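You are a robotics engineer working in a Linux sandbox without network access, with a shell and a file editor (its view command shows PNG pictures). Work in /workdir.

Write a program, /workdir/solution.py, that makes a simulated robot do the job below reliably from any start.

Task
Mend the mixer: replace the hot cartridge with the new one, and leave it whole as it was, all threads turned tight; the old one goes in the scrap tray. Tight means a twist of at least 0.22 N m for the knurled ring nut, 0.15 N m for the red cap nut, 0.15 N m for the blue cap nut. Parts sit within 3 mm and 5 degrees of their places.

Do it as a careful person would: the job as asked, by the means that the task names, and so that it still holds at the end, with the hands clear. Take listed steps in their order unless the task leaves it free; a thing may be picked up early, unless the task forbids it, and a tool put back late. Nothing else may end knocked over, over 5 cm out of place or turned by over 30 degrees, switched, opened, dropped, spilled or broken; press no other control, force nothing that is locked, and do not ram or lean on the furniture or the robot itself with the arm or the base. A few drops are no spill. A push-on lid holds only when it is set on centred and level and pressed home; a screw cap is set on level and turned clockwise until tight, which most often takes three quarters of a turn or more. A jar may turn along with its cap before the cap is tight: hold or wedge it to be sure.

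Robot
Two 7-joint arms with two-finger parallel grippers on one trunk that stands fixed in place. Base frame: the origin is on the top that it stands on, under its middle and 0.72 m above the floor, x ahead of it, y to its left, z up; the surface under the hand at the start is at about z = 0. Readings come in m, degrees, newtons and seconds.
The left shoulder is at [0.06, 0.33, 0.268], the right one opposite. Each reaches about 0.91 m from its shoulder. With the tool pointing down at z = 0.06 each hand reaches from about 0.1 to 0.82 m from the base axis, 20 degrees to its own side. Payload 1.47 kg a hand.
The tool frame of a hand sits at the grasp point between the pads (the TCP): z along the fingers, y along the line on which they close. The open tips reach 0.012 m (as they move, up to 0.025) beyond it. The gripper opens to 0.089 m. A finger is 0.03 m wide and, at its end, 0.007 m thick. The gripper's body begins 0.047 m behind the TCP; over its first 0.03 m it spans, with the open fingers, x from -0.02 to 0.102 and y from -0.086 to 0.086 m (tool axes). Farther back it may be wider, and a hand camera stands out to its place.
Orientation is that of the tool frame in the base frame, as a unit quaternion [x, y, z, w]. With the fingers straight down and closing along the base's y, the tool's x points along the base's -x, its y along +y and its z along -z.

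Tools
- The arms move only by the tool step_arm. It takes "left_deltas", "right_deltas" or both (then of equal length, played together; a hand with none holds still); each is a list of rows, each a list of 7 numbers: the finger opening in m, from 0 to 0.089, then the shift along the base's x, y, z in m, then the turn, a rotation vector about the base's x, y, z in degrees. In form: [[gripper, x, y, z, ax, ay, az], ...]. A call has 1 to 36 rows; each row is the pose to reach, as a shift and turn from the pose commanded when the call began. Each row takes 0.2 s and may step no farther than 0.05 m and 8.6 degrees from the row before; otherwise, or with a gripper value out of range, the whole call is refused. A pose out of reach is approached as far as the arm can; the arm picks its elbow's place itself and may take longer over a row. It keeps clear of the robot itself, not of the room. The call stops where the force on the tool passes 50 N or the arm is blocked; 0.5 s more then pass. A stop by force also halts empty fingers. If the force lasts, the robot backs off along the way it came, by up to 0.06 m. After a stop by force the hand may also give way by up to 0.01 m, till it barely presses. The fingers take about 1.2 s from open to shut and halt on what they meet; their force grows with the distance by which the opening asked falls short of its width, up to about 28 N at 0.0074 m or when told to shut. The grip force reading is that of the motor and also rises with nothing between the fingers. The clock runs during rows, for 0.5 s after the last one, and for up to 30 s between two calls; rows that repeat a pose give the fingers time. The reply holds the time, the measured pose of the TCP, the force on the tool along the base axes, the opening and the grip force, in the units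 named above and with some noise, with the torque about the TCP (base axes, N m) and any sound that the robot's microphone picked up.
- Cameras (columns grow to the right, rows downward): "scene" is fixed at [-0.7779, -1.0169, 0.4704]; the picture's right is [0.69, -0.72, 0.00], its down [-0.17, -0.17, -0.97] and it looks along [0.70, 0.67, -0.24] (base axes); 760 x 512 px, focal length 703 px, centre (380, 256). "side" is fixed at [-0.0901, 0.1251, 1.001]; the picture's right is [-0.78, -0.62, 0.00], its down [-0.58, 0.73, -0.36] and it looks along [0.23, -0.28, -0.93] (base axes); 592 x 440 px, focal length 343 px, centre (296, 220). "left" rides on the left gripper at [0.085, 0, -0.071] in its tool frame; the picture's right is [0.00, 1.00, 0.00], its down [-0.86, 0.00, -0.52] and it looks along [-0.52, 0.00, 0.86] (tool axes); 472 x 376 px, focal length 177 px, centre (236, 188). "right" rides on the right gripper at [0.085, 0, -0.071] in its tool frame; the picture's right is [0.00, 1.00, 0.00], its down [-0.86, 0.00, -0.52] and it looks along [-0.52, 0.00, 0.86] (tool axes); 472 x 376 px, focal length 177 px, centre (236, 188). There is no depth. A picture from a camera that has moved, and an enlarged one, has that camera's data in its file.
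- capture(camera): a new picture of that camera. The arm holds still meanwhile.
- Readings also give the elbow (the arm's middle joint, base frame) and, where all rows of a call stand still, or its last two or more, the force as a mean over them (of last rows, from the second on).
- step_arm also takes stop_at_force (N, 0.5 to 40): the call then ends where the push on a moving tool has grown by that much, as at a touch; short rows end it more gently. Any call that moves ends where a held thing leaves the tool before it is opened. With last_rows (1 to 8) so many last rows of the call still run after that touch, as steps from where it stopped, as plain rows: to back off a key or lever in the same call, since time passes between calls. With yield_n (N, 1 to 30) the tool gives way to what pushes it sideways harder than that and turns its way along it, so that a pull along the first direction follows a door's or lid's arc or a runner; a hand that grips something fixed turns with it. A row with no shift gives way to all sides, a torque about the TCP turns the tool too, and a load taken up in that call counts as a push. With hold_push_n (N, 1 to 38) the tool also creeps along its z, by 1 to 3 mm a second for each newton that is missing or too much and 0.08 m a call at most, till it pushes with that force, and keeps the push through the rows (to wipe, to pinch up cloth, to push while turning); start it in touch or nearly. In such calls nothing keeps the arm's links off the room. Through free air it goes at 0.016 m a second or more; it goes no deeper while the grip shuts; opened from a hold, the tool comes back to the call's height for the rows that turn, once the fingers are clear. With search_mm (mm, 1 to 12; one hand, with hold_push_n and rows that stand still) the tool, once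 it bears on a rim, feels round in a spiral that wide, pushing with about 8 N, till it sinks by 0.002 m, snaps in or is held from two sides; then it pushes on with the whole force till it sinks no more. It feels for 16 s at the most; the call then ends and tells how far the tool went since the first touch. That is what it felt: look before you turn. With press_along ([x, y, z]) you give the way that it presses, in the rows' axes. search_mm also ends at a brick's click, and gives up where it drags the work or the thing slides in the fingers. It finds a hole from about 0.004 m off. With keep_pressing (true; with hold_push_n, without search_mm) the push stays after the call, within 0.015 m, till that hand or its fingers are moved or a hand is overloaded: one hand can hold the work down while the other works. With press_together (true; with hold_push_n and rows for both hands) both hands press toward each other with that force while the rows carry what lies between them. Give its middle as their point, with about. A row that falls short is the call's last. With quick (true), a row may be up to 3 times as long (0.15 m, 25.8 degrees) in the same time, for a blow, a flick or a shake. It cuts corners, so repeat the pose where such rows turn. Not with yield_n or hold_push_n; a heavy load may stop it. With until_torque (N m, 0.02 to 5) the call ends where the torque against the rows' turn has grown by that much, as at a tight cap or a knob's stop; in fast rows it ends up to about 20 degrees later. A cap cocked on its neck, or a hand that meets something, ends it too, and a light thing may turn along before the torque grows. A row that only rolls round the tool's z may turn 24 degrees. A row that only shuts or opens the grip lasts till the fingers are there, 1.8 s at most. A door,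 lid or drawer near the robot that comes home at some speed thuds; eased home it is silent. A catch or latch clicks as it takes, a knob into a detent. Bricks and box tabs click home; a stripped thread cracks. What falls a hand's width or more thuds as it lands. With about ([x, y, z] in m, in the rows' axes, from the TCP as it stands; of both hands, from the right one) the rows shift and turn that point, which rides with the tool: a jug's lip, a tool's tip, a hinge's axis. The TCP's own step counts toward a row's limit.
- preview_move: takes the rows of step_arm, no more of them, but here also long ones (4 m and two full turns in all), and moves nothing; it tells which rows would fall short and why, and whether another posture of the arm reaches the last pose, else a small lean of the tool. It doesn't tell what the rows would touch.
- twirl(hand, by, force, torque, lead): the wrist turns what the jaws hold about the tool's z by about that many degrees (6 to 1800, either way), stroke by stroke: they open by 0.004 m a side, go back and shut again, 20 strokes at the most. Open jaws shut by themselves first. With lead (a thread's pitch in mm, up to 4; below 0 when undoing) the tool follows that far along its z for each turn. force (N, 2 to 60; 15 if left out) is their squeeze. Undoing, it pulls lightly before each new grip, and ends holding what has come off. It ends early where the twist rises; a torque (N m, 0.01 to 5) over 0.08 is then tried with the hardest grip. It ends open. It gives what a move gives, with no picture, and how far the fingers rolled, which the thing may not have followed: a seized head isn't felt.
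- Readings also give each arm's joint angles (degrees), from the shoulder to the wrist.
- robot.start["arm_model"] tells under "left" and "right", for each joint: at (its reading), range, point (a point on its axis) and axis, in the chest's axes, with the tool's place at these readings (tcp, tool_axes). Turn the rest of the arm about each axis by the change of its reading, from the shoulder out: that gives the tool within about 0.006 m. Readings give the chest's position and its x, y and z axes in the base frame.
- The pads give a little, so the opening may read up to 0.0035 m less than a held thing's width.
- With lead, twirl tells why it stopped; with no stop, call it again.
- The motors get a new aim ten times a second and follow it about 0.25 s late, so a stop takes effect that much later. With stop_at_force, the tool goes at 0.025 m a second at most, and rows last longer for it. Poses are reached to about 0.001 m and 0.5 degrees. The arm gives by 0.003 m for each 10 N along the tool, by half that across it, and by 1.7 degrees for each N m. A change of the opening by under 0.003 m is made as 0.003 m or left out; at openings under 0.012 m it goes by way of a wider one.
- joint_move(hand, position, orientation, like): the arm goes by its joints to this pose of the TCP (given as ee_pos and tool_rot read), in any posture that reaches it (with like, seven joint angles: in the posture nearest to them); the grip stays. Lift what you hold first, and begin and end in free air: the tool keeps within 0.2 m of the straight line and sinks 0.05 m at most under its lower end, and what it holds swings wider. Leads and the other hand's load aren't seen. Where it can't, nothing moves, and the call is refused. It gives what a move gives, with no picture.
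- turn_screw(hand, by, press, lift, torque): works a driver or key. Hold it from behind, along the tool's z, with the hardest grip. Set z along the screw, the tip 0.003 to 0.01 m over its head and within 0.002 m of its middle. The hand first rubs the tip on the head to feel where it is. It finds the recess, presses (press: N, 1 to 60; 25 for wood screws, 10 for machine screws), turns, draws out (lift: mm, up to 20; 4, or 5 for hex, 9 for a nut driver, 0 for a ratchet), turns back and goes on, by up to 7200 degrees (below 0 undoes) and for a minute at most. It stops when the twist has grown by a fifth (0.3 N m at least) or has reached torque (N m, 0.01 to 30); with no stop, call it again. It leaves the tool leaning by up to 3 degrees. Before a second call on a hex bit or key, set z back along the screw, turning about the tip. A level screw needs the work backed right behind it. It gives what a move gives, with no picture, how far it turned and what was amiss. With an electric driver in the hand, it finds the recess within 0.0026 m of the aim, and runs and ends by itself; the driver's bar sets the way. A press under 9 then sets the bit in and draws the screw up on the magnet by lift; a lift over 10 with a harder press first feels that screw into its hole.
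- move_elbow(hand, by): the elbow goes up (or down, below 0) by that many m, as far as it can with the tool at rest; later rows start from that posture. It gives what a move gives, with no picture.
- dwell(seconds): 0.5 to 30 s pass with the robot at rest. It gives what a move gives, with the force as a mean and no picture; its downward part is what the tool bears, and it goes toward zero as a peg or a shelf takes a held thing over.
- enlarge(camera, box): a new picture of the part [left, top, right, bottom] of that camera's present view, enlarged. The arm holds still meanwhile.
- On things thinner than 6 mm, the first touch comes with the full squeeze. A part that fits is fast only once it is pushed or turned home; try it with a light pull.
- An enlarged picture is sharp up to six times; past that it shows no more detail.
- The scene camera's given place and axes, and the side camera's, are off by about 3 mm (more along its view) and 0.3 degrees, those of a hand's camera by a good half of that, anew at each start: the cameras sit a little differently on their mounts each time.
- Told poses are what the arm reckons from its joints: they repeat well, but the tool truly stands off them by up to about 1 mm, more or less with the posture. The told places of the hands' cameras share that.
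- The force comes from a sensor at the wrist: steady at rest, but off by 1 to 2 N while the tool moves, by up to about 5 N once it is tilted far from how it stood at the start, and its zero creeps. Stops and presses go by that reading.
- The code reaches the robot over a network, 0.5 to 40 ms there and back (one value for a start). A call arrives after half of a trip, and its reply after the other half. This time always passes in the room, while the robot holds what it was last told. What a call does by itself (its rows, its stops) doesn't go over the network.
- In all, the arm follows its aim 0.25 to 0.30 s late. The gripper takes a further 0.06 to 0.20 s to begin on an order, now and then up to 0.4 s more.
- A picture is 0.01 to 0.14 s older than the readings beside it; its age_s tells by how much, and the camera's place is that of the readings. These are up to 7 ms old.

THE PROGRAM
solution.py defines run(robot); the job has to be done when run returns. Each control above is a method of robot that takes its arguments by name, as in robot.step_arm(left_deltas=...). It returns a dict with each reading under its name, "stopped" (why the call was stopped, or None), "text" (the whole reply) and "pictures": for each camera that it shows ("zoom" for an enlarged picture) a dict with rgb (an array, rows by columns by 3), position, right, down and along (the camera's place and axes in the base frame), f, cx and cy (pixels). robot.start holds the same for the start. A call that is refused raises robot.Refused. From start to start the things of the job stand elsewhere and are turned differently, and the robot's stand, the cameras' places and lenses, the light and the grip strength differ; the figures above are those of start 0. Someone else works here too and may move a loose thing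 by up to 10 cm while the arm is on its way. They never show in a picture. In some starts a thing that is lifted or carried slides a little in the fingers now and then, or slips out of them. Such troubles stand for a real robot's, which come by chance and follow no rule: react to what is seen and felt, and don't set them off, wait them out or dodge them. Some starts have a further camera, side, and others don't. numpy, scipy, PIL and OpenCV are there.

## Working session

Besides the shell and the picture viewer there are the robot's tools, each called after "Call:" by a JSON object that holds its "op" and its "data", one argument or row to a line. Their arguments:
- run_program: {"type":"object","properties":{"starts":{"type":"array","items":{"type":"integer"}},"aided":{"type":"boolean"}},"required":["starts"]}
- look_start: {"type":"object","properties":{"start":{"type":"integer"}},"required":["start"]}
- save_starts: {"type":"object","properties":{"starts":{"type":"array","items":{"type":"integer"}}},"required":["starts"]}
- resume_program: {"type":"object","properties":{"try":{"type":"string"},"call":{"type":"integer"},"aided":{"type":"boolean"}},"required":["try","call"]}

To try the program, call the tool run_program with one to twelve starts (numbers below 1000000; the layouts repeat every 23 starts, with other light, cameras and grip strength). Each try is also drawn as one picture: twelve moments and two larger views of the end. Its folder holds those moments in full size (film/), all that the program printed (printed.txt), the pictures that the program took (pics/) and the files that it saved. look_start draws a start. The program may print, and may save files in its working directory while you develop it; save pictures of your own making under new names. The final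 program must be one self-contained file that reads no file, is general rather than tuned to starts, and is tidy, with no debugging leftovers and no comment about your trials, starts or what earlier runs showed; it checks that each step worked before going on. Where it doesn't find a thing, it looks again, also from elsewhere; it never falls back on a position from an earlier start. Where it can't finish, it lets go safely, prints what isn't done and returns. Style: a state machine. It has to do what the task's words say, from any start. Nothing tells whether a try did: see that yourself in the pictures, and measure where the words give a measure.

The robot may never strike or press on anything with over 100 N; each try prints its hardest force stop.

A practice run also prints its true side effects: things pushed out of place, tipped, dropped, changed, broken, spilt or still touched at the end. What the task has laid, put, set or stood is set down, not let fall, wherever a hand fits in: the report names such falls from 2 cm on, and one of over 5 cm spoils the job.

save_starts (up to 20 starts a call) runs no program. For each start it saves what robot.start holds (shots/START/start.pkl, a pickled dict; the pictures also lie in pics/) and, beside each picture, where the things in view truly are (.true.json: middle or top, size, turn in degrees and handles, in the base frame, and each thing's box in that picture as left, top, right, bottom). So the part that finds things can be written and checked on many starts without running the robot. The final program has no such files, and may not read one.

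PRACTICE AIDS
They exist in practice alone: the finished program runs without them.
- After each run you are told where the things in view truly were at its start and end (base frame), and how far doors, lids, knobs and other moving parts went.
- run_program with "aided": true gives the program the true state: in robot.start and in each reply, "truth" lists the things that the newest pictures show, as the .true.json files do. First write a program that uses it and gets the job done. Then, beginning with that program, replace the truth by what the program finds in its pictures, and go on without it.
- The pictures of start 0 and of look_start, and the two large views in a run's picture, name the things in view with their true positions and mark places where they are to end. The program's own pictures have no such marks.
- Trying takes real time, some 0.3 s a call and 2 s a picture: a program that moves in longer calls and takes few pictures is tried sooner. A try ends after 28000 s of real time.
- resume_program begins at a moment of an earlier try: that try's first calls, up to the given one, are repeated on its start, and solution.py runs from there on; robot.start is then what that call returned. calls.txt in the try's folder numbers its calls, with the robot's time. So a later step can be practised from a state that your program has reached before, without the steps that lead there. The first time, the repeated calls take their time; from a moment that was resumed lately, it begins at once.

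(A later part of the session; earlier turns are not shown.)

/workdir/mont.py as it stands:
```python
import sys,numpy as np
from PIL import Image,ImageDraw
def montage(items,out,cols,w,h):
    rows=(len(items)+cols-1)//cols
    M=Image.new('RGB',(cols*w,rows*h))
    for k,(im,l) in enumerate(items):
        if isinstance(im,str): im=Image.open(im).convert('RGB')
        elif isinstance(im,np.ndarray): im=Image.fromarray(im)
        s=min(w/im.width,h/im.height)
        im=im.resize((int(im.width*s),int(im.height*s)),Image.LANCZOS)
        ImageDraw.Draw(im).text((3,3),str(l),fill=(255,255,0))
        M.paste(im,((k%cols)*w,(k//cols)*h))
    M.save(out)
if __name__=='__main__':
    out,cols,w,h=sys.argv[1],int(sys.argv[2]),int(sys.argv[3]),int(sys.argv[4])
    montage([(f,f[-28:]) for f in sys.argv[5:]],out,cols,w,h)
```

Call:
{"op": "run_program", "data": {
  "starts": [11,6],
  "aided": true
}}

```text
start 11: the program ran to its end; ended at 0 s after 6 calls; force stops 0; side effects: none; picture: runs/003_start11/film.png
truly, at the start (base frame, m): new cartridge middle [0.24, 0.289, 0.039], turned 108.0 degrees; chrome shroud middle [0.065, 0.225, 0.062], turned -90.0 degrees; tap lever middle [0.043, 0.225, 0.089], turned -90.0 degrees; chrome shroud middle [0.065, 0.075, 0.062], turned -90.0 degrees; tap lever middle [0.043, 0.075, 0.089], turned -90.0 degrees; red cap nut middle [0.065, 0.225, 0.106], turned -90.0 degrees; blue cap nut middle [0.065, 0.075, 0.106], turned -90.0 degrees; scrap top [0.235, -0.15, 0.004], turned -90.0 degrees; leaflet middle [0.414, 0.142, 0.133], turned -88.0 degrees; scrap tray middle [0.235, -0.15, 0.015], turned -90.0 degrees
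truly, at the end (base frame, m): new cartridge middle [0.24, 0.289, 0.039], turned 108.0 degrees; chrome shroud middle [0.065, 0.225, 0.062], turned -90.0 degrees; tap lever middle [0.043, 0.225, 0.089], turned -90.0 degrees; chrome shroud middle [0.065, 0.075, 0.062], turned -90.0 degrees; tap lever middle [0.043, 0.075, 0.089], turned -90.0 degrees; red cap nut middle [0.065, 0.225, 0.106], turned -90.0 degrees; blue cap nut middle [0.065, 0.075, 0.106], turned -90.0 degrees; scrap top [0.235, -0.15, 0.004], turned -90.0 degrees; leaflet middle [0.414, 0.142, 0.133], turned -88.0 degrees; scrap tray middle [0.235, -0.15, 0.015], turned -90.0 degrees
, 0.016], 'yaw': -90.0, 'tilt': 0, 'foot_top_z': [0.098, 0.114]}, {'name': 'blue cap nut', 'centre': [0.065, 0.075, 0.106], 'size': [0.024, 0.024, 0.016], 'yaw': -90.0, 'tilt': 0, 'foot_top_z': [0.098, 0.114]}, {'name': 'scrap', 'top': [0.235, -0.15, 0.004], 'size': [0.124, 0.094], 'yaw': -90.0}, {'name': 'leaflet', 'centre': [0.414, 0.142, 0.133], 'size': [0.42, 0.193, 0.265], 'yaw': -88.0, 'tilt': 0, 'foot_top_z': [0.0, 0.265]}, {'name': 'scrap tray', 'centre': [0.235, -0.15, 0.015], 'size': [0.13, 0.1, 0.03], 'yaw': -90.0, 'tilt': 0, 'foot_top_z': [0.0, 0.03]}]
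scene leaflet {'position': array([ 0.4896, -0.6494,  0.4158]), 'right': array([0.9076, 0.4199, 0.    ]), 'down': array([ 0.1534, -0.3316, -0.9309]), 'along': array([-0.3909,  0.8448, -0.3653]), 'f': 894.3, 'cx': 189.4, 'cy': 268.8, 'age_s': 0.054, 'rgb': (512, 760, 3)} 1.50 times; it has an f, cx and cy of its own
scene red cap nut {'position': array([ 0.4896, -0.6494,  0.4158]), 'right': array([0.9076, 0.4199, 0.    ]), 'down': array([ 0.1534, -0.3316, -0.9309]), 'along': array([-0.3909,  0.8448, -0.3653]), 'f': 3765.0, 'cx': 449.5, 'cy': 347.7, 'age_s': 0.084, 'rgb': (512, 760, 3)} 6.32 times; it has an f, cx and cy of its own
scene new cartridge {'position': array([ 0.4896, -0.6494,  0.4158]), 'right': array([0.9076, 0.4199, 0.    ]), 'down': array([ 0.1534, -0.3316, -0.9309]), 'along': array([-0.3909,  0.8448, -0.3653]), 'f': 4356.6, 'cx': -325.8, 'cy': 256.0, 'age_s': 0.038, 'rgb': (512, 760, 3)} 7.31 times; it has an f, cx and cy of its own
side leaflet {'position': array([-0.1303, -0.0129,  1.0403]), 'right': array([ 0.3607, -0.9327,  0.    ]), 'down': array([-0.8564, -0.3312, -0.3961]), 'along': array([ 0.3695,  0.1429, -0.9182]), 'f': 1008.9, 'cx': 247.8, 'cy': 371.7, 'age_s': 0.048, 'rgb': (440, 592, 3)} 2.01 times; it has an f, cx and cy of its own
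side red cap nut {'position': array([-0.1303, -0.0129,  1.0403]), 'right': array([ 0.3607, -0.9327,  0.    ]), 'down': array([-0.8564, -0.3312, -0.3961]), 'along': array([ 0.3695,  0.1429, -0.9182]), 'f': 3202.3, 'cx': 780.6, 'cy': -229.6, 'age_s': 0.068, 'rgb': (440, 592, 3)} 6.38 times; it has an f, cx and cy of its own
side new cartridge {'position': array([-0.1303, -0.0129,  1.0403]), 'right': array([ 0.3607, -0.9327,  0.    ]), 'down': array([-0.8564, -0.3312, -0.3961]), 'along': array([ 0.3695,  0.1429, -0.9182]), 'f': 4017.4, 'cx': 840.0, 'cy': 296.0, 'age_s': 0.088, 'rgb': (440, 592, 3)} 8.00 times; it has an f, cx and cy of its own

start 6: the program ran to its end; ended at 0 s after 6 calls; force stops 0; side effects: none; picture: runs/003_start6/film.png
truly, at the start (base frame, m): new cartridge middle [0.119, 0.111, 0.047], turned 164.0 degrees; chrome shroud middle [0.065, 0.225, 0.062], turned -90.0 degrees; tap lever middle [0.043, 0.225, 0.089], turned -90.0 degrees; chrome shroud middle [0.065, 0.075, 0.062], turned -90.0 degrees; tap lever middle [0.043, 0.075, 0.089], turned -90.0 degrees; red cap nut middle [0.065, 0.225, 0.106], turned -90.0 degrees; blue cap nut middle [0.065, 0.075, 0.106], turned -90.0 degrees; scrap top [0.235, -0.15, 0.004], turned -90.0 degrees; leaflet middle [0.386, 0.257, 0.133], turned -102.0 degrees; scrap tray middle [0.235, -0.15, 0.015], turned -90.0 degrees
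truly, at the end (base frame, m): new cartridge middle [0.119, 0.111, 0.047], turned 164.0 degrees; chrome shroud middle [0.065, 0.225, 0.062], turned -90.0 degrees; tap lever middle [0.043, 0.225, 0.089], turned -90.0 degrees; chrome shroud middle [0.065, 0.075, 0.062], turned -90.0 degrees; tap lever middle [0.043, 0.075, 0.089], turned -90.0 degrees; red cap nut middle [0.065, 0.225, 0.106], turned -90.0 degrees; blue cap nut middle [0.065, 0.075, 0.106], turned -90.0 degrees; scrap top [0.235, -0.15, 0.004], turned -90.0 degrees; leaflet middle [0.386, 0.257, 0.133], turned -102.0 degrees; scrap tray middle [0.235, -0.15, 0.015], turned -90.0 degrees
, 0.016], 'yaw': -90.0, 'tilt': 0, 'foot_top_z': [0.098, 0.114]}, {'name': 'blue cap nut', 'centre': [0.065, 0.075, 0.106], 'size': [0.024, 0.024, 0.016], 'yaw': -90.0, 'tilt': 0, 'foot_top_z': [0.098, 0.114]}, {'name': 'scrap', 'top': [0.235, -0.15, 0.004], 'size': [0.124, 0.094], 'yaw': -90.0}, {'name': 'leaflet', 'centre': [0.386, 0.257, 0.133], 'size': [0.42, 0.193, 0.265], 'yaw': -102.0, 'tilt': 0, 'foot_top_z': [0.0, 0.265]}, {'name': 'scrap tray', 'centre': [0.235, -0.15, 0.015], 'size': [0.13, 0.1, 0.03], 'yaw': -90.0, 'tilt': 0, 'foot_top_z': [0.0, 0.03]}]
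scene leaflet {'position': array([ 0.4208, -0.6425,  0.4822]), 'right': array([0.9304, 0.3667, 0.    ]), 'down': array([ 0.1656, -0.4201, -0.8922]), 'along': array([-0.3272,  0.8301, -0.4516]), 'f': 1019.6, 'cx': 77.3, 'cy': 337.7, 'age_s': 0.036, 'rgb': (512, 760, 3)} 1.80 times; it has an f, cx and cy of its own
scene red cap nut {'position': array([ 0.4208, -0.6425,  0.4822]), 'right': array([0.9304, 0.3667, 0.    ]), 'down': array([ 0.1656, -0.4201, -0.8922]), 'along': array([-0.3272,  0.8301, -0.4516]), 'f': 3774.0, 'cx': 429.9, 'cy': 432.2, 'age_s': 0.023, 'rgb': (512, 760, 3)} 6.65 times; it has an f, cx and cy of its own
scene new cartridge {'position': array([ 0.4208, -0.6425,  0.4822]), 'right': array([0.9304, 0.3667, 0.    ]), 'down': array([ 0.1656, -0.4201, -0.8922]), 'along': array([-0.3272,  0.8301, -0.4516]), 'f': 3927.0, 'cx': 400.8, 'cy': 166.1, 'age_s': 0.043, 'rgb': (512, 760, 3)} 6.92 times; it has an f, cx and cy of its own
side leaflet {'position': array([-0.4107, -0.3958,  0.6735]), 'right': array([ 0.724 , -0.6898,  0.    ]), 'down': array([-0.3759, -0.3946, -0.8385]), 'along': array([ 0.5784,  0.6071, -0.545 ]), 'f': 1103.0, 'cx': 175.0, 'cy': 320.9, 'age_s': 0.039, 'rgb': (440, 592, 3)} 1.92 times; it has an f, cx and cy of its own
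side red cap nut {'position': array([-0.4107, -0.3958,  0.6735]), 'right': array([ 0.724 , -0.6898,  0.    ]), 'down': array([-0.3759, -0.3946, -0.8385]), 'along': array([ 0.5784,  0.6071, -0.545 ]), 'f': 3118.3, 'cx': 562.2, 'cy': -65.2, 'age_s': 0.016, 'rgb': (440, 592, 3)} 5.43 times; it has an f, cx and cy of its own
side new cartridge {'position': array([-0.4107, -0.3958,  0.6735]), 'right': array([ 0.724 , -0.6898,  0.    ]), 'down': array([-0.3759, -0.3946, -0.8385]), 'along': array([ 0.5784,  0.6071, -0.545 ]), 'f': 3508.1, 'cx': 173.8, 'cy': -238.3, 'age_s': 0.026, 'rgb': (440, 592, 3)} 6.11 times; it has an f, cx and cy of its own
```

```bash
cd /workdir; ls -R runs/003_start11; head -c 600 runs/003_start11/printed.txt; cat runs/003_start11/calls.txt; python3 mont.py v/a.png 3 660 450 runs/003_start11/pics/*zoom*.png runs/003_start6/pics/*zoom*.png
```

```text
runs/003_start11:
calls.txt
film
film.png
pics
printed.txt
solution.py

runs/003_start11/film:
00_0s.png
01_0s.png
02_0s.png
03_0s.png
04_0s.png
05_0s.png
06_0s.png
07_0s.png
08_0s.png
09_0s.png
10_0s.png
11_0s.png

runs/003_start11/pics:
000_left.json
000_left.png
000_right.json
000_right.png
000_scene.json
000_scene.png
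000_side.json
000_side.png
001_zoom.json
001_zoom.png
002_zoom.json
002_zoom.png
003_zoom.json
003_zoom.png
004_zoom.json
004_zoom.png
005_zoom.json
005_zoom.png
006_zoom.json
006_zoom.png
['Refused', 'start']
[{'name': 'new cartridge', 'centre': [0.24, 0.289, 0.039], 'size': [0.02, 0.02, 0.078], 'yaw': 108.0, 'tilt': 0, 'foot_top_z': [0.0, 0.078]}, {'name': 'chrome shroud', 'centre': [0.065, 0.225, 0.062], 'size': [0.046, 0.046, 0.036], 'yaw': -90.0, 'tilt': 0, 'foot_top_z': [0.044, 0.08]}, {'name': 'tap lever', 'centre': [0.043, 0.225, 0.089], 'size': [0.028, 0.072, 0.018], 'yaw': -90.0, 'tilt': 0, 'foot_top_z': [0.08, 0.098]}, {'name': 'chrome shroud', 'centre': [0.065, 0.075, 0.062], 'size': [0.046, 0.046, 0.036], 'yaw': -90.0, 'tilt': 0, 'foot_top_z': [0.044, 0.08]}, {'name1 0.1 s enlarge
2 0.1 s enlarge
3 0.1 s enlarge
4 0.1 s enlarge
5 0.1 s enlarge
6 0.2 s enlarge
```

View /workdir/v/a.png

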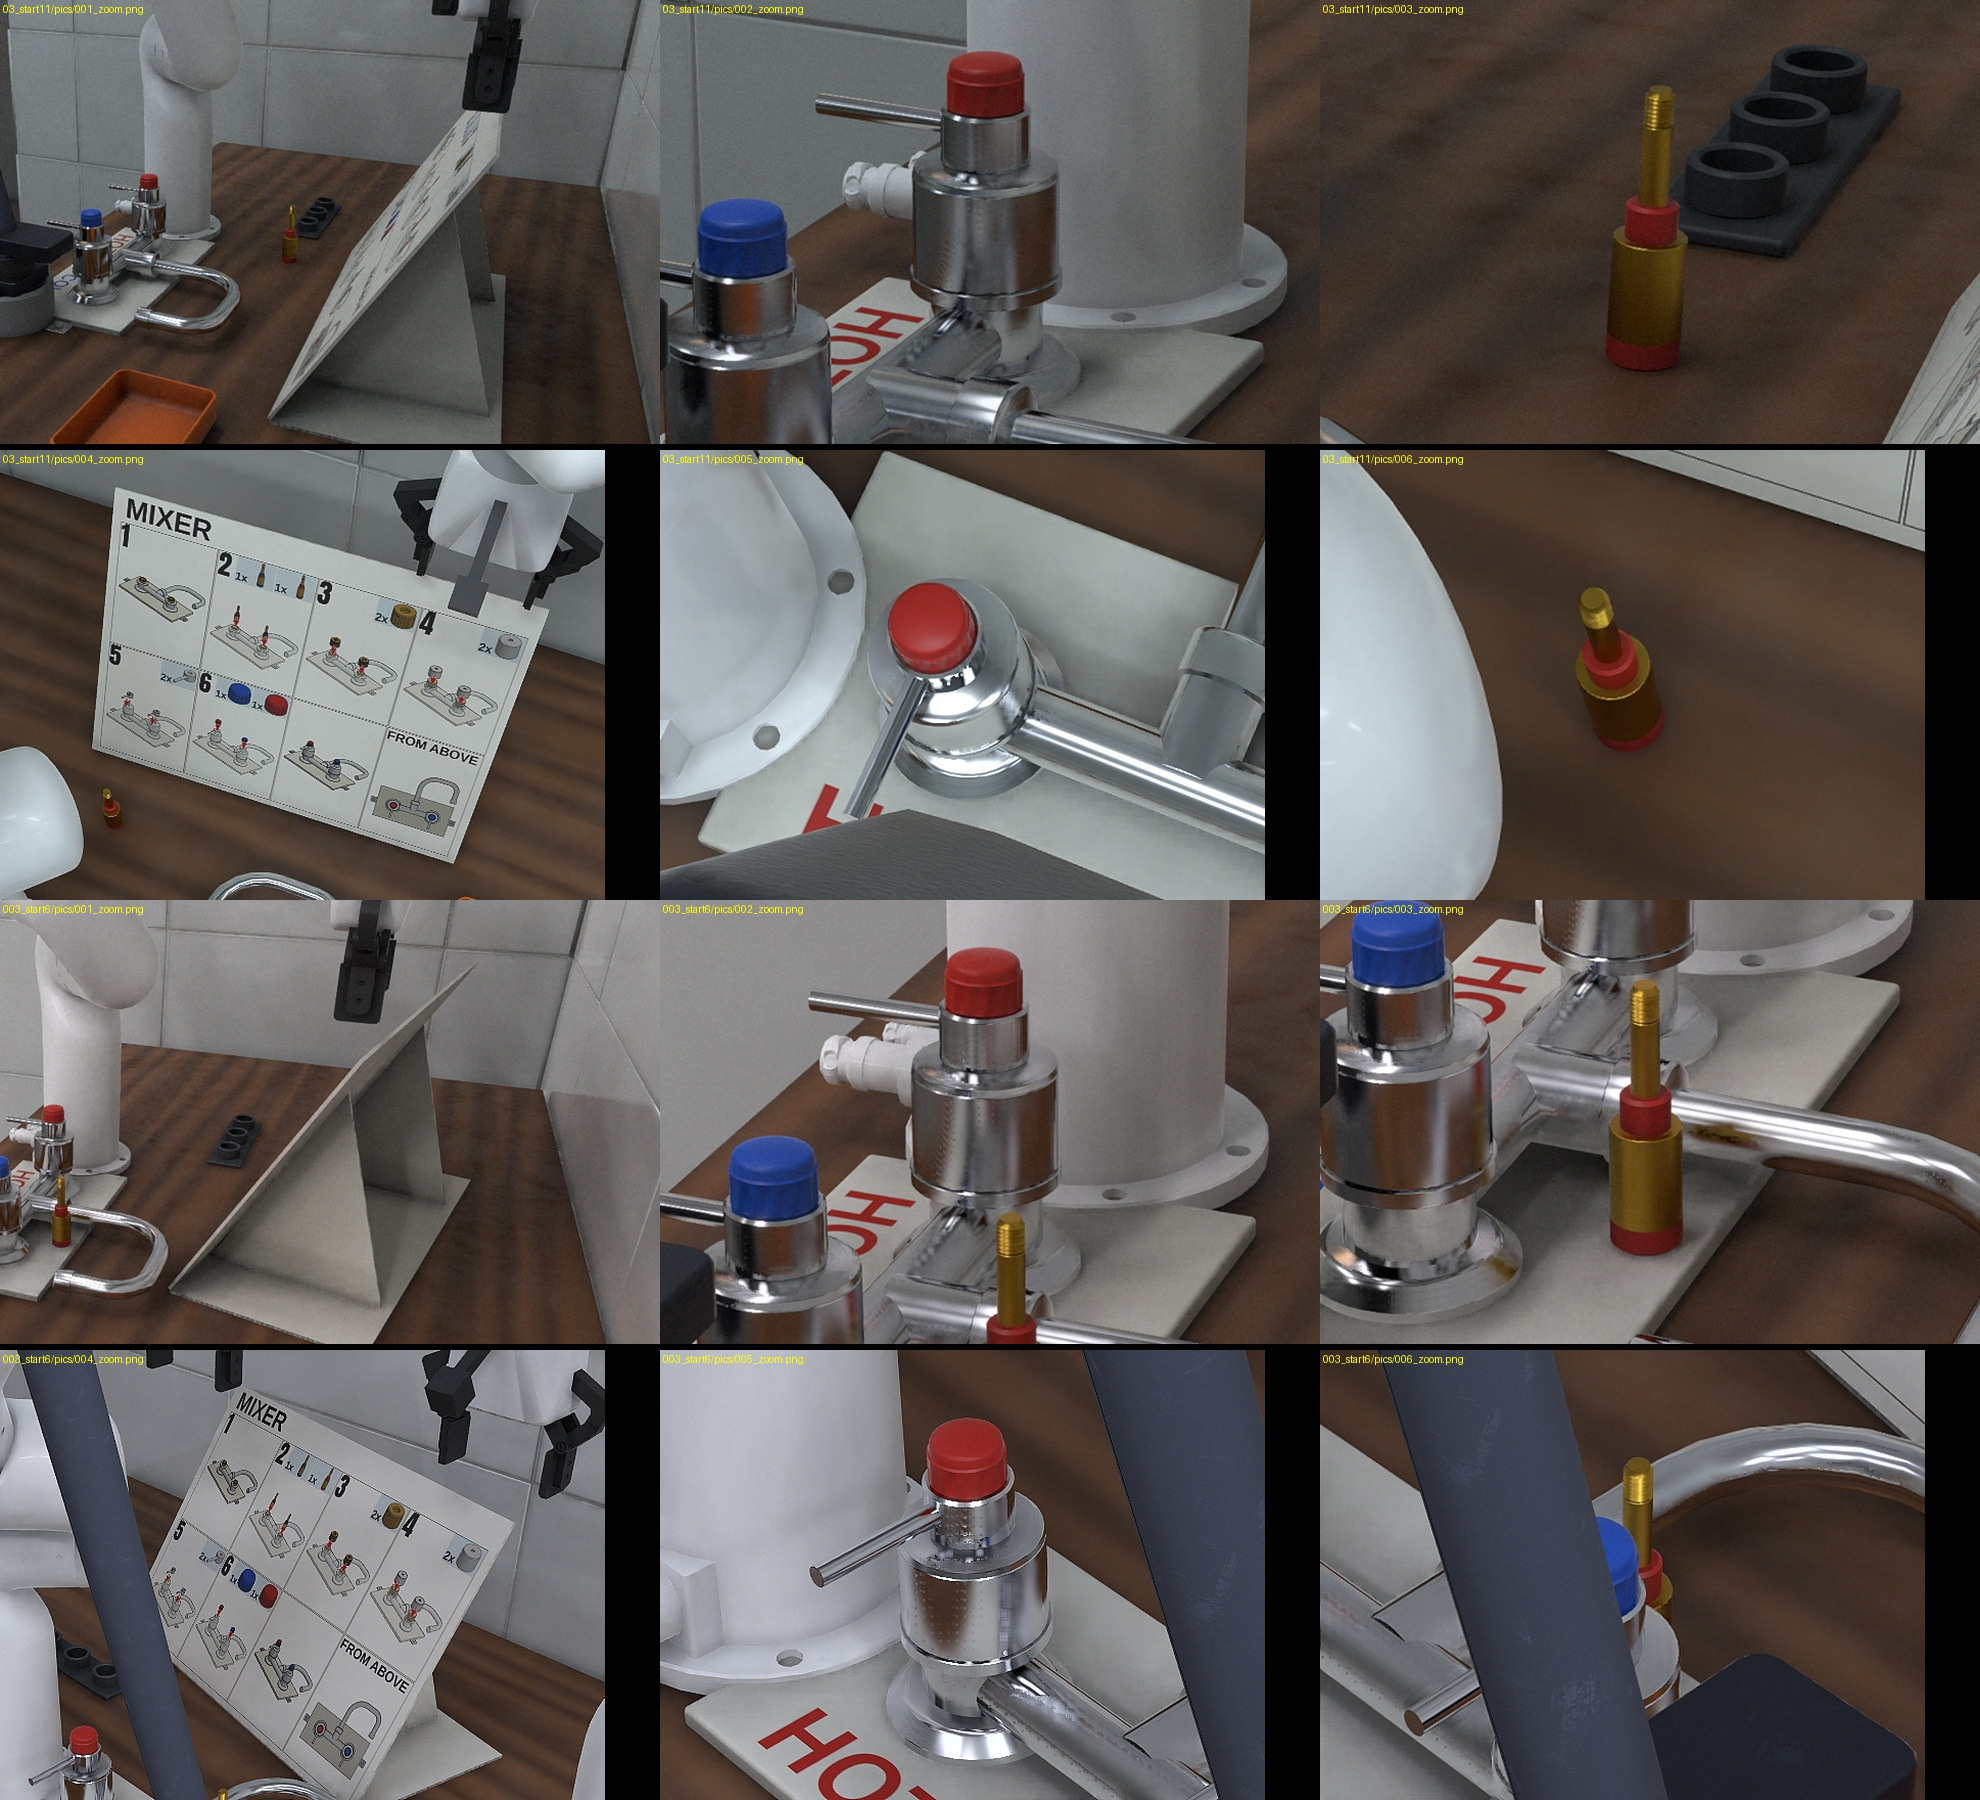

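```bash
cd /workdir; cat > solution.py <<'E'
import numpy as np
def proj(p,X):
    d=np.array(X)-p['position']
    return p['cx']+p['f']*d@p['right']/(d@p['along']), p['cy']+p['f']*d@p['down']/(d@p['along'])
def run(robot):
    s=robot.start
    T={t['name']:t for t in s['truth']}
    for cam in ('scene','side'):
        p=s['pictures'][cam]
        H,W=p['rgb'].shape[:2]
        for n,r in (('new cartridge',0.12),):
            c=np.array(T[n]['centre'])
            u,v=proj(p,c)
            k=r*p['f']/((c-p['position'])@p['along'])
            try:
                z=robot.enlarge(camera=cam,box=[max(0,int(u-k*1.3)),max(0,int(v-k)),min(W,int(u+k*1.3)),min(H,int(v+k))])
            except robot.Refused as e: print(e)
E
cat > geo.py <<'E'
import json,numpy as np,cv2
from PIL import Image
def load(path):
    p=json.load(open(path.replace('.png','.json')))
    for k in('position','right','down','along'):p[k]=np.array(p[k])
    p['rgb']=np.array(Image.open(path).convert('RGB'))
    return p
def proj(p,X):
    d=np.asarray(X,float)-p['position']
    z=d@p['along']
    return np.stack([p['cx']+p['f']*(d@p['right'])/z, p['cy']+p['f']*(d@p['down'])/z],-1)
def ray(p,u,v):
    d=p['along']+p['right']*(u-p['cx'])/p['f']+p['down']*(v-p['cy'])/p['f']
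    return d/np.linalg.norm(d)
def onz(p,u,v,z):
    d=ray(p,u,v);return p['position']+d*(z-p['position'][2])/d[2]
def tri(obs):
    A=np.zeros((3,3));b=np.zeros(3)
    for p,u,v in obs:
        d=ray(p,u,v);M=np.eye(3)-np.outer(d,d);A+=M;b+=M@p['position']
    return np.linalg.solve(A,b)
E
python3 - <<'E'
import pickle
for i in range(23):
    s=pickle.load(open(f'/workdir/shots/{i}/start.pkl','rb'))
    print(i,[s['pictures'][c]['position'].round(2).tolist() for c in('scene','side')], s['left_joint angles'], s['right_joint angles'])
E
```

```text
0 [[-0.78, -1.02, 0.47], [-0.09, 0.13, 1.0]] [43.4, -4.2, 11.4, 97.3, 0.8, 86.8, -125.2] [-59.7, -30.0, 25.1, 126.5, 12.5, 81.2, 140.7]
1 [[-0.9, 0.37, 0.38], [-0.33, -0.2, 1.31]] [43.5, 2.2, 4.2, 96.8, -0.1, 80.9, -132.1] [-68.4, -23.6, 35.8, 123.7, 13.9, 76.3, 141.7]
2 [[0.49, -0.59, 0.51], [-0.22, -0.4, 0.87]] [-55.5, -38.6, 17.9, 134.2, 11.2, 83.2, 137.3] [49.5, -6.1, 4.3, 97.5, 0.4, 88.5, -126.3]
3 [[-0.41, -0.57, 0.54], [-0.0, -0.01, 1.11]] [-115.9, -58.4, 50.9, 110.0, 44.4, 108.9, 114.6] [50.8, 1.7, -3.4, 97.0, 0.1, 81.3, -132.7]
4 [[0.48, -0.62, 0.52], [-0.22, 0.16, 1.0]] [-59.1, -28.3, 29.1, 130.0, 13.8, 75.4, 143.5] [35.3, 12.1, 7.2, 81.9, -1.5, 86.1, -137.6]
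5 [[-0.14, -0.04, 0.99], [0.5, -0.0, 1.31]] [33.3, 8.4, 19.9, 92.1, -2.9, 80.1, -126.6] [-65.7, -20.6, 38.3, 122.9, 13.1, 73.9, 147.0]
6 [[0.42, -0.64, 0.48], [-0.41, -0.4, 0.67]] [-45.4, -38.8, 23.4, 131.1, 14.6, 85.6, 152.1] [45.8, 5.5, 4.2, 96.1, -0.5, 78.5, -129.9]
7 [[0.47, -0.65, 0.37], [-0.53, -0.7, 0.88]] [-52.8, -40.2, 23.8, 127.7, 15.1, 90.0, 145.8] [48.1, -5.4, 6.1, 98.2, 0.6, 87.1, -125.8]
8 [[0.48, -0.61, 0.56], [-0.21, -0.38, 0.89]] [-62.2, -23.3, 28.1, 123.8, 11.1, 77.3, 141.4] [43.4, 2.2, 4.5, 101.3, -0.3, 76.5, -132.1]
9 [[0.21, -0.74, 0.36], [-0.12, 0.11, 1.08]] [-47.2, -23.0, 12.2, 125.8, 4.9, 76.8, 143.0] [42.7, 5.9, 7.9, 94.8, -0.8, 79.4, -129.3]
10 [[0.2, -0.86, 0.44], [-0.56, -0.83, 0.93]] [-71.1, -15.1, -0.4, 113.3, -0.1, 81.8, 108.5] [79.5, -44.3, -51.8, 113.3, -33.5, 96.6, -147.1]
11 [[0.49, -0.65, 0.42], [-0.13, -0.01, 1.04]] [-45.4, -22.0, 12.0, 123.4, 4.6, 78.4, 144.9] [29.1, 8.7, 11.4, 94.2, -1.8, 77.2, -139.1]
12 [[0.41, -0.71, 0.34], [-0.41, -0.48, 0.68]] [-55.9, -24.1, 16.3, 117.7, 6.7, 85.5, 138.5] [50.1, -3.2, 5.2, 93.5, 0.3, 89.7, -124.7]
13 [[0.46, -0.69, 0.37], [-0.12, -0.03, 1.07]] [-59.3, -21.8, 28.2, 126.4, 10.5, 73.3, 144.0] [43.9, 2.8, 4.3, 101.4, -0.2, 75.9, -131.7]
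14 [[0.35, -1.08, 0.57], [-0.19, 0.12, 1.08]] [-27.3, -16.2, 5.0, 114.4, 1.4, 81.8, 157.2] [51.1, -3.0, 4.9, 96.2, 0.3, 86.7, -124.1]
15 [[-0.12, -0.19, 1.0], [0.5, -0.09, 1.33]] [32.4, 12.5, 11.0, 86.1, -2.4, 81.6, -136.5] [-65.3, -24.1, 30.5, 125.9, 12.3, 75.6, 139.8]
16 [[0.5, -0.63, 0.39], [-0.05, -0.18, 0.97]] [-46.4, -33.5, 23.3, 132.7, 12.8, 78.8, 150.8] [33.5, 12.0, 9.4, 89.6, -2.0, 78.6, -136.9]
17 [[0.49, -0.62, 0.51], [-0.07, -0.17, 1.0]] [-36.8, -41.1, 20.7, 130.1, 13.5, 89.2, 158.9] [42.7, 4.3, 6.7, 99.2, -0.6, 76.6, -130.6]
18 [[0.32, -0.73, 0.5], [-0.59, -0.73, 0.82]] [-25.7, -14.7, 4.4, 113.0, 1.1, 81.7, 158.3] [48.6, 8.5, 3.3, 89.2, -0.5, 82.3, -128.1]
19 [[-0.11, 0.02, 0.78], [0.14, 0.08, 1.12]] [-60.8, -21.4, 26.5, 118.4, 9.5, 81.1, 142.6] [48.2, -4.6, 6.4, 96.7, 0.5, 87.9, -125.4]
20 [[0.36, -0.69, 0.43], [-0.07, 0.01, 1.02]] [-48.6, -35.7, 23.7, 128.7, 13.6, 84.8, 149.6] [31.4, 10.0, 10.1, 91.0, -1.8, 79.1, -138.3]
21 [[0.23, -0.71, 0.54], [-0.08, -0.03, 1.06]] [-60.5, -27.8, 30.8, 115.1, 13.8, 89.2, 147.0] [32.7, 11.8, 10.1, 84.7, -2.1, 83.7, -137.2]
22 [[0.43, -0.67, 0.55], [-0.14, -0.08, 1.05]] [-67.1, -20.5, 40.0, 121.9, 13.5, 74.6, 147.5] [41.6, 0.9, 4.7, 92.1, -0.1, 87.0, -133.7]
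```

Call:
{"op": "run_program", "data": {
  "starts": [1,24,47,4,27,7,16,18,19,9],
  "aided": true
}}

```text
start 1: the program ran to its end; ended at 0 s after 2 calls; force stops 0; side effects: none; picture: runs/004_start1/film.png
truly, at the start (base frame, m): new cartridge middle [0.082, -0.02, 0.047], turned 99.0 degrees; chrome shroud middle [0.065, -0.075, 0.062], turned -90.0 degrees; tap lever middle [0.043, -0.075, 0.089], turned -90.0 degrees; chrome shroud middle [0.065, -0.225, 0.062], turned -90.0 degrees; tap lever middle [0.043, -0.225, 0.089], turned -90.0 degrees; red cap nut middle [0.065, -0.075, 0.106], turned -90.0 degrees; blue cap nut middle [0.065, -0.225, 0.106], turned -90.0 degrees; scrap top [0.235, -0.45, 0.004], turned -90.0 degrees; leaflet middle [0.414, -0.081, 0.133], turned -73.0 degrees; scrap tray middle [0.235, -0.45, 0.015], turned -90.0 degrees
truly, at the end (base frame, m): new cartridge middle [0.082, -0.02, 0.047], turned 99.0 degrees; chrome shroud middle [0.065, -0.075, 0.062], turned -90.0 degrees; tap lever middle [0.043, -0.075, 0.089], turned -90.0 degrees; chrome shroud middle [0.065, -0.225, 0.062], turned -90.0 degrees; tap lever middle [0.043, -0.225, 0.089], turned -90.0 degrees; red cap nut middle [0.065, -0.075, 0.106], turned -90.0 degrees; blue cap nut middle [0.065, -0.225, 0.106], turned -90.0 degrees; scrap top [0.235, -0.45, 0.004], turned -90.0 degrees; leaflet middle [0.414, -0.081, 0.133], turned -73.0 degrees; scrap tray middle [0.235, -0.45, 0.015], turned -90.0 degrees

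start 24: the program ran to its end; ended at 0 s after 2 calls; force stops 0; side effects: none; picture: runs/004_start24/film.png
truly, at the start (base frame, m): new cartridge middle [0.082, -0.02, 0.047], turned 99.0 degrees; chrome shroud middle [0.065, -0.075, 0.062], turned -90.0 degrees; tap lever middle [0.043, -0.075, 0.089], turned -90.0 degrees; chrome shroud middle [0.065, -0.225, 0.062], turned -90.0 degrees; tap lever middle [0.043, -0.225, 0.089], turned -90.0 degrees; red cap nut middle [0.065, -0.075, 0.106], turned -90.0 degrees; blue cap nut middle [0.065, -0.225, 0.106], turned -90.0 degrees; scrap top [0.235, -0.45, 0.004], turned -90.0 degrees; leaflet middle [0.414, -0.081, 0.133], turned -73.0 degrees; scrap tray middle [0.235, -0.45, 0.015], turned -90.0 degrees
truly, at the end (base frame, m): new cartridge middle [0.082, -0.02, 0.047], turned 99.0 degrees; chrome shroud middle [0.065, -0.075, 0.062], turned -90.0 degrees; tap lever middle [0.043, -0.075, 0.089], turned -90.0 degrees; chrome shroud middle [0.065, -0.225, 0.062], turned -90.0 degrees; tap lever middle [0.043, -0.225, 0.089], turned -90.0 degrees; red cap nut middle [0.065, -0.075, 0.106], turned -90.0 degrees; blue cap nut middle [0.065, -0.225, 0.106], turned -90.0 degrees; scrap top [0.235, -0.45, 0.004], turned -90.0 degrees; leaflet middle [0.414, -0.081, 0.133], turned -73.0 degrees; scrap tray middle [0.235, -0.45, 0.015], turned -90.0 degrees

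start 47: the program ran to its end; ended at 0 s after 2 calls; force stops 0; side effects: none; picture: runs/004_start47/film.png
truly, at the start (base frame, m): new cartridge middle [0.082, -0.02, 0.047], turned 99.0 degrees; chrome shroud middle [0.065, -0.075, 0.062], turned -90.0 degrees; tap lever middle [0.043, -0.075, 0.089], turned -90.0 degrees; chrome shroud middle [0.065, -0.225, 0.062], turned -90.0 degrees; tap lever middle [0.043, -0.225, 0.089], turned -90.0 degrees; red cap nut middle [0.065, -0.075, 0.106], turned -90.0 degrees; blue cap nut middle [0.065, -0.225, 0.106], turned -90.0 degrees; scrap top [0.235, -0.45, 0.004], turned -90.0 degrees; leaflet middle [0.414, -0.081, 0.133], turned -73.0 degrees; scrap tray middle [0.235, -0.45, 0.015], turned -90.0 degrees
truly, at the end (base frame, m): new cartridge middle [0.082, -0.02, 0.047], turned 99.0 degrees; chrome shroud middle [0.065, -0.075, 0.062], turned -90.0 degrees; tap lever middle [0.043, -0.075, 0.089], turned -90.0 degrees; chrome shroud middle [0.065, -0.225, 0.062], turned -90.0 degrees; tap lever middle [0.043, -0.225, 0.089], turned -90.0 degrees; red cap nut middle [0.065, -0.075, 0.106], turned -90.0 degrees; blue cap nut middle [0.065, -0.225, 0.106], turned -90.0 degrees; scrap top [0.235, -0.45, 0.004], turned -90.0 degrees; leaflet middle [0.414, -0.081, 0.133], turned -73.0 degrees; scrap tray middle [0.235, -0.45, 0.015], turned -90.0 degrees

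start 4: the program ran to its end; ended at 0 s after 2 calls; force stops 0; side effects: none; picture: runs/004_start4/film.png
truly, at the start (base frame, m): new cartridge middle [0.382, 0.404, 0.039], turned -113.0 degrees; chrome shroud middle [0.065, 0.225, 0.062], turned -90.0 degrees; tap lever middle [0.043, 0.225, 0.089], turned -90.0 degrees; chrome shroud middle [0.065, 0.075, 0.062], turned -90.0 degrees; tap lever middle [0.043, 0.075, 0.089], turned -90.0 degrees; red cap nut middle [0.065, 0.225, 0.106], turned -90.0 degrees; blue cap nut middle [0.065, 0.075, 0.106], turned -90.0 degrees; scrap top [0.235, -0.15, 0.004], turned -90.0 degrees; leaflet middle [0.424, 0.103, 0.133], turned -91.0 degrees; scrap tray middle [0.235, -0.15, 0.015], turned -90.0 degrees
truly, at the end (base frame, m): new cartridge middle [0.382, 0.404, 0.039], turned -113.0 degrees; chrome shroud middle [0.065, 0.225, 0.062], turned -90.0 degrees; tap lever middle [0.043, 0.225, 0.089], turned -90.0 degrees; chrome shroud middle [0.065, 0.075, 0.062], turned -90.0 degrees; tap lever middle [0.043, 0.075, 0.089], turned -90.0 degrees; red cap nut middle [0.065, 0.225, 0.106], turned -90.0 degrees; blue cap nut middle [0.065, 0.075, 0.106], turned -90.0 degrees; scrap top [0.235, -0.15, 0.004], turned -90.0 degrees; leaflet middle [0.424, 0.103, 0.133], turned -91.0 degrees; scrap tray middle [0.235, -0.15, 0.015], turned -90.0 degrees

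start 27: the program ran to its end; ended at 0 s after 2 calls; force stops 0; side effects: none; picture: runs/004_start27/film.png
truly, at the start (base frame, m): new cartridge middle [0.382, 0.403, 0.039], turned -113.0 degrees; chrome shroud middle [0.065, 0.225, 0.062], turned -90.0 degrees; tap lever middle [0.043, 0.225, 0.089], turned -90.0 degrees; chrome shroud middle [0.065, 0.075, 0.062], turned -90.0 degrees; tap lever middle [0.043, 0.075, 0.089], turned -90.0 degrees; red cap nut middle [0.065, 0.225, 0.106], turned -90.0 degrees; blue cap nut middle [0.065, 0.075, 0.106], turned -90.0 degrees; scrap top [0.235, -0.15, 0.004], turned -90.0 degrees; leaflet middle [0.424, 0.103, 0.133], turned -91.0 degrees; scrap tray middle [0.235, -0.15, 0.015], turned -90.0 degrees
truly, at the end (base frame, m): new cartridge middle [0.382, 0.403, 0.039], turned -113.0 degrees; chrome shroud middle [0.065, 0.225, 0.062], turned -90.0 degrees; tap lever middle [0.043, 0.225, 0.089], turned -90.0 degrees; chrome shroud middle [0.065, 0.075, 0.062], turned -90.0 degrees; tap lever middle [0.043, 0.075, 0.089], turned -90.0 degrees; red cap nut middle [0.065, 0.225, 0.106], turned -90.0 degrees; blue cap nut middle [0.065, 0.075, 0.106], turned -90.0 degrees; scrap top [0.235, -0.15, 0.004], turned -90.0 degrees; leaflet middle [0.424, 0.103, 0.133], turned -91.0 degrees; scrap tray middle [0.235, -0.15, 0.015], turned -90.0 degrees

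start 7: the program ran to its end; ended at 0 s after 2 calls; force stops 0; side effects: none; picture: runs/004_start7/film.png
truly, at the start (base frame, m): new cartridge middle [0.315, 0.448, 0.039], turned -102.0 degrees; chrome shroud middle [0.065, 0.225, 0.062], turned -90.0 degrees; tap lever middle [0.043, 0.225, 0.089], turned -90.0 degrees; chrome shroud middle [0.065, 0.075, 0.062], turned -90.0 degrees; tap lever middle [0.043, 0.075, 0.089], turned -90.0 degrees; red cap nut middle [0.065, 0.225, 0.106], turned -90.0 degrees; blue cap nut middle [0.065, 0.075, 0.106], turned -90.0 degrees; scrap top [0.235, -0.15, 0.004], turned -90.0 degrees; leaflet middle [0.409, 0.19, 0.133], turned -94.0 degrees; scrap tray middle [0.235, -0.15, 0.015], turned -90.0 degrees
truly, at the end (base frame, m): new cartridge middle [0.315, 0.448, 0.039], turned -102.0 degrees; chrome shroud middle [0.065, 0.225, 0.062], turned -90.0 degrees; tap lever middle [0.043, 0.225, 0.089], turned -90.0 degrees; chrome shroud middle [0.065, 0.075, 0.062], turned -90.0 degrees; tap lever middle [0.043, 0.075, 0.089], turned -90.0 degrees; red cap nut middle [0.065, 0.225, 0.106], turned -90.0 degrees; blue cap nut middle [0.065, 0.075, 0.106], turned -90.0 degrees; scrap top [0.235, -0.15, 0.004], turned -90.0 degrees; leaflet middle [0.409, 0.19, 0.133], turned -94.0 degrees; scrap tray middle [0.235, -0.15, 0.015], turned -90.0 degrees

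start 16: the program ran to its end; ended at 0 s after 2 calls; force stops 0; side effects: none; picture: runs/004_start16/film.png
truly, at the start (base frame, m): new cartridge middle [0.256, 0.426, 0.045], turned -5.0 degrees; chrome shroud middle [0.065, 0.225, 0.062], turned -90.0 degrees; tap lever middle [0.043, 0.225, 0.089], turned -90.0 degrees; chrome shroud middle [0.065, 0.075, 0.062], turned -90.0 degrees; tap lever middle [0.043, 0.075, 0.089], turned -90.0 degrees; red cap nut middle [0.065, 0.225, 0.106], turned -90.0 degrees; blue cap nut middle [0.065, 0.075, 0.106], turned -90.0 degrees; scrap top [0.235, -0.15, 0.004], turned -90.0 degrees; leaflet middle [0.433, 0.159, 0.133], turned -77.0 degrees; scrap tray middle [0.235, -0.15, 0.015], turned -90.0 degrees
truly, at the end (base frame, m): new cartridge middle [0.256, 0.426, 0.045], turned -5.0 degrees; chrome shroud middle [0.065, 0.225, 0.062], turned -90.0 degrees; tap lever middle [0.043, 0.225, 0.089], turned -90.0 degrees; chrome shroud middle [0.065, 0.075, 0.062], turned -90.0 degrees; tap lever middle [0.043, 0.075, 0.089], turned -90.0 degrees; red cap nut middle [0.065, 0.225, 0.106], turned -90.0 degrees; blue cap nut middle [0.065, 0.075, 0.106], turned -90.0 degrees; scrap top [0.235, -0.15, 0.004], turned -90.0 degrees; leaflet middle [0.433, 0.159, 0.133], turned -77.0 degrees; scrap tray middle [0.235, -0.15, 0.015], turned -90.0 degrees

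start 18: the program ran to its end; ended at 0 s after 2 calls; force stops 0; side effects: none; picture: runs/004_start18/film.png
truly, at the start (base frame, m): new cartridge middle [0.172, 0.378, 0.01], turned -88.0 degrees; chrome shroud middle [0.065, 0.225, 0.062], turned -90.0 degrees; tap lever middle [0.043, 0.225, 0.089], turned -90.0 degrees; chrome shroud middle [0.065, 0.075, 0.062], turned -90.0 degrees; tap lever middle [0.043, 0.075, 0.089], turned -90.0 degrees; red cap nut middle [0.065, 0.225, 0.106], turned -90.0 degrees; blue cap nut middle [0.065, 0.075, 0.106], turned -90.0 degrees; scrap top [0.235, -0.15, 0.004], turned -90.0 degrees; leaflet middle [0.389, 0.265, 0.133], turned -103.0 degrees; scrap tray middle [0.235, -0.15, 0.015], turned -90.0 degrees
truly, at the end (base frame, m): new cartridge middle [0.172, 0.378, 0.01], turned -88.0 degrees; chrome shroud middle [0.065, 0.225, 0.062], turned -90.0 degrees; tap lever middle [0.043, 0.225, 0.089], turned -90.0 degrees; chrome shroud middle [0.065, 0.075, 0.062], turned -90.0 degrees; tap lever middle [0.043, 0.075, 0.089], turned -90.0 degrees; red cap nut middle [0.065, 0.225, 0.106], turned -90.0 degrees; blue cap nut middle [0.065, 0.075, 0.106], turned -90.0 degrees; scrap top [0.235, -0.15, 0.004], turned -90.0 degrees; leaflet middle [0.389, 0.265, 0.133], turned -103.0 degrees; scrap tray middle [0.235, -0.15, 0.015], turned -90.0 degrees

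start 19: the program ran to its end; ended at 0 s after 2 calls; force stops 0; side effects: none; picture: runs/004_start19/film.png
truly, at the start (base frame, m): new cartridge middle [0.174, 0.416, 0.01], turned 90.0 degrees; chrome shroud middle [0.065, 0.225, 0.062], turned -90.0 degrees; tap lever middle [0.043, 0.225, 0.089], turned -90.0 degrees; chrome shroud middle [0.065, 0.075, 0.062], turned -90.0 degrees; tap lever middle [0.043, 0.075, 0.089], turned -90.0 degrees; red cap nut middle [0.065, 0.225, 0.106], turned -90.0 degrees; blue cap nut middle [0.065, 0.075, 0.106], turned -90.0 degrees; scrap top [0.235, -0.15, 0.004], turned -90.0 degrees; leaflet middle [0.418, 0.263, 0.133], turned -105.0 degrees; scrap tray middle [0.235, -0.15, 0.015], turned -90.0 degrees
truly, at the end (base frame, m): new cartridge middle [0.174, 0.416, 0.01], turned 90.0 degrees; chrome shroud middle [0.065, 0.225, 0.062], turned -90.0 degrees; tap lever middle [0.043, 0.225, 0.089], turned -90.0 degrees; chrome shroud middle [0.065, 0.075, 0.062], turned -90.0 degrees; tap lever middle [0.043, 0.075, 0.089], turned -90.0 degrees; red cap nut middle [0.065, 0.225, 0.106], turned -90.0 degrees; blue cap nut middle [0.065, 0.075, 0.106], turned -90.0 degrees; scrap top [0.235, -0.15, 0.004], turned -90.0 degrees; leaflet middle [0.418, 0.263, 0.133], turned -105.0 degrees; scrap tray middle [0.235, -0.15, 0.015], turned -90.0 degrees

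start 9: the program ran to its end; ended at 0 s after 2 calls; force stops 0; side effects: none; picture: runs/004_start9/film.png
truly, at the start (base frame, m): new cartridge middle [0.178, 0.217, 0.01], turned -10.0 degrees; chrome shroud middle [0.065, 0.225, 0.062], turned -90.0 degrees; tap lever middle [0.043, 0.225, 0.089], turned -90.0 degrees; chrome shroud middle [0.065, 0.075, 0.062], turned -90.0 degrees; tap lever middle [0.043, 0.075, 0.089], turned -90.0 degrees; red cap nut middle [0.065, 0.225, 0.106], turned -90.0 degrees; blue cap nut middle [0.065, 0.075, 0.106], turned -90.0 degrees; scrap top [0.235, -0.15, 0.004], turned -90.0 degrees; leaflet middle [0.411, 0.045, 0.133], turned -90.0 degrees; scrap tray middle [0.235, -0.15, 0.015], turned -90.0 degrees
truly, at the end (base frame, m): new cartridge middle [0.178, 0.217, 0.01], turned -10.0 degrees; chrome shroud middle [0.065, 0.225, 0.062], turned -90.0 degrees; tap lever middle [0.043, 0.225, 0.089], turned -90.0 degrees; chrome shroud middle [0.065, 0.075, 0.062], turned -90.0 degrees; tap lever middle [0.043, 0.075, 0.089], turned -90.0 degrees; red cap nut middle [0.065, 0.225, 0.106], turned -90.0 degrees; blue cap nut middle [0.065, 0.075, 0.106], turned -90.0 degrees; scrap top [0.235, -0.15, 0.004], turned -90.0 degrees; leaflet middle [0.411, 0.045, 0.133], turned -90.0 degrees; scrap tray middle [0.235, -0.15, 0.015], turned -90.0 degrees
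```

```bash
cd /workdir; python3 - <<'E'
from mont import *
import glob
it=[]
for s in (1,24,47,4,27,7,16,18,19,9):
    for f in sorted(glob.glob(f'runs/004_start{s}/pics/*zoom.png')): it.append((f,s))
montage(it,'v/a.png',4,480,340)
E
```

```text
(no output)
```

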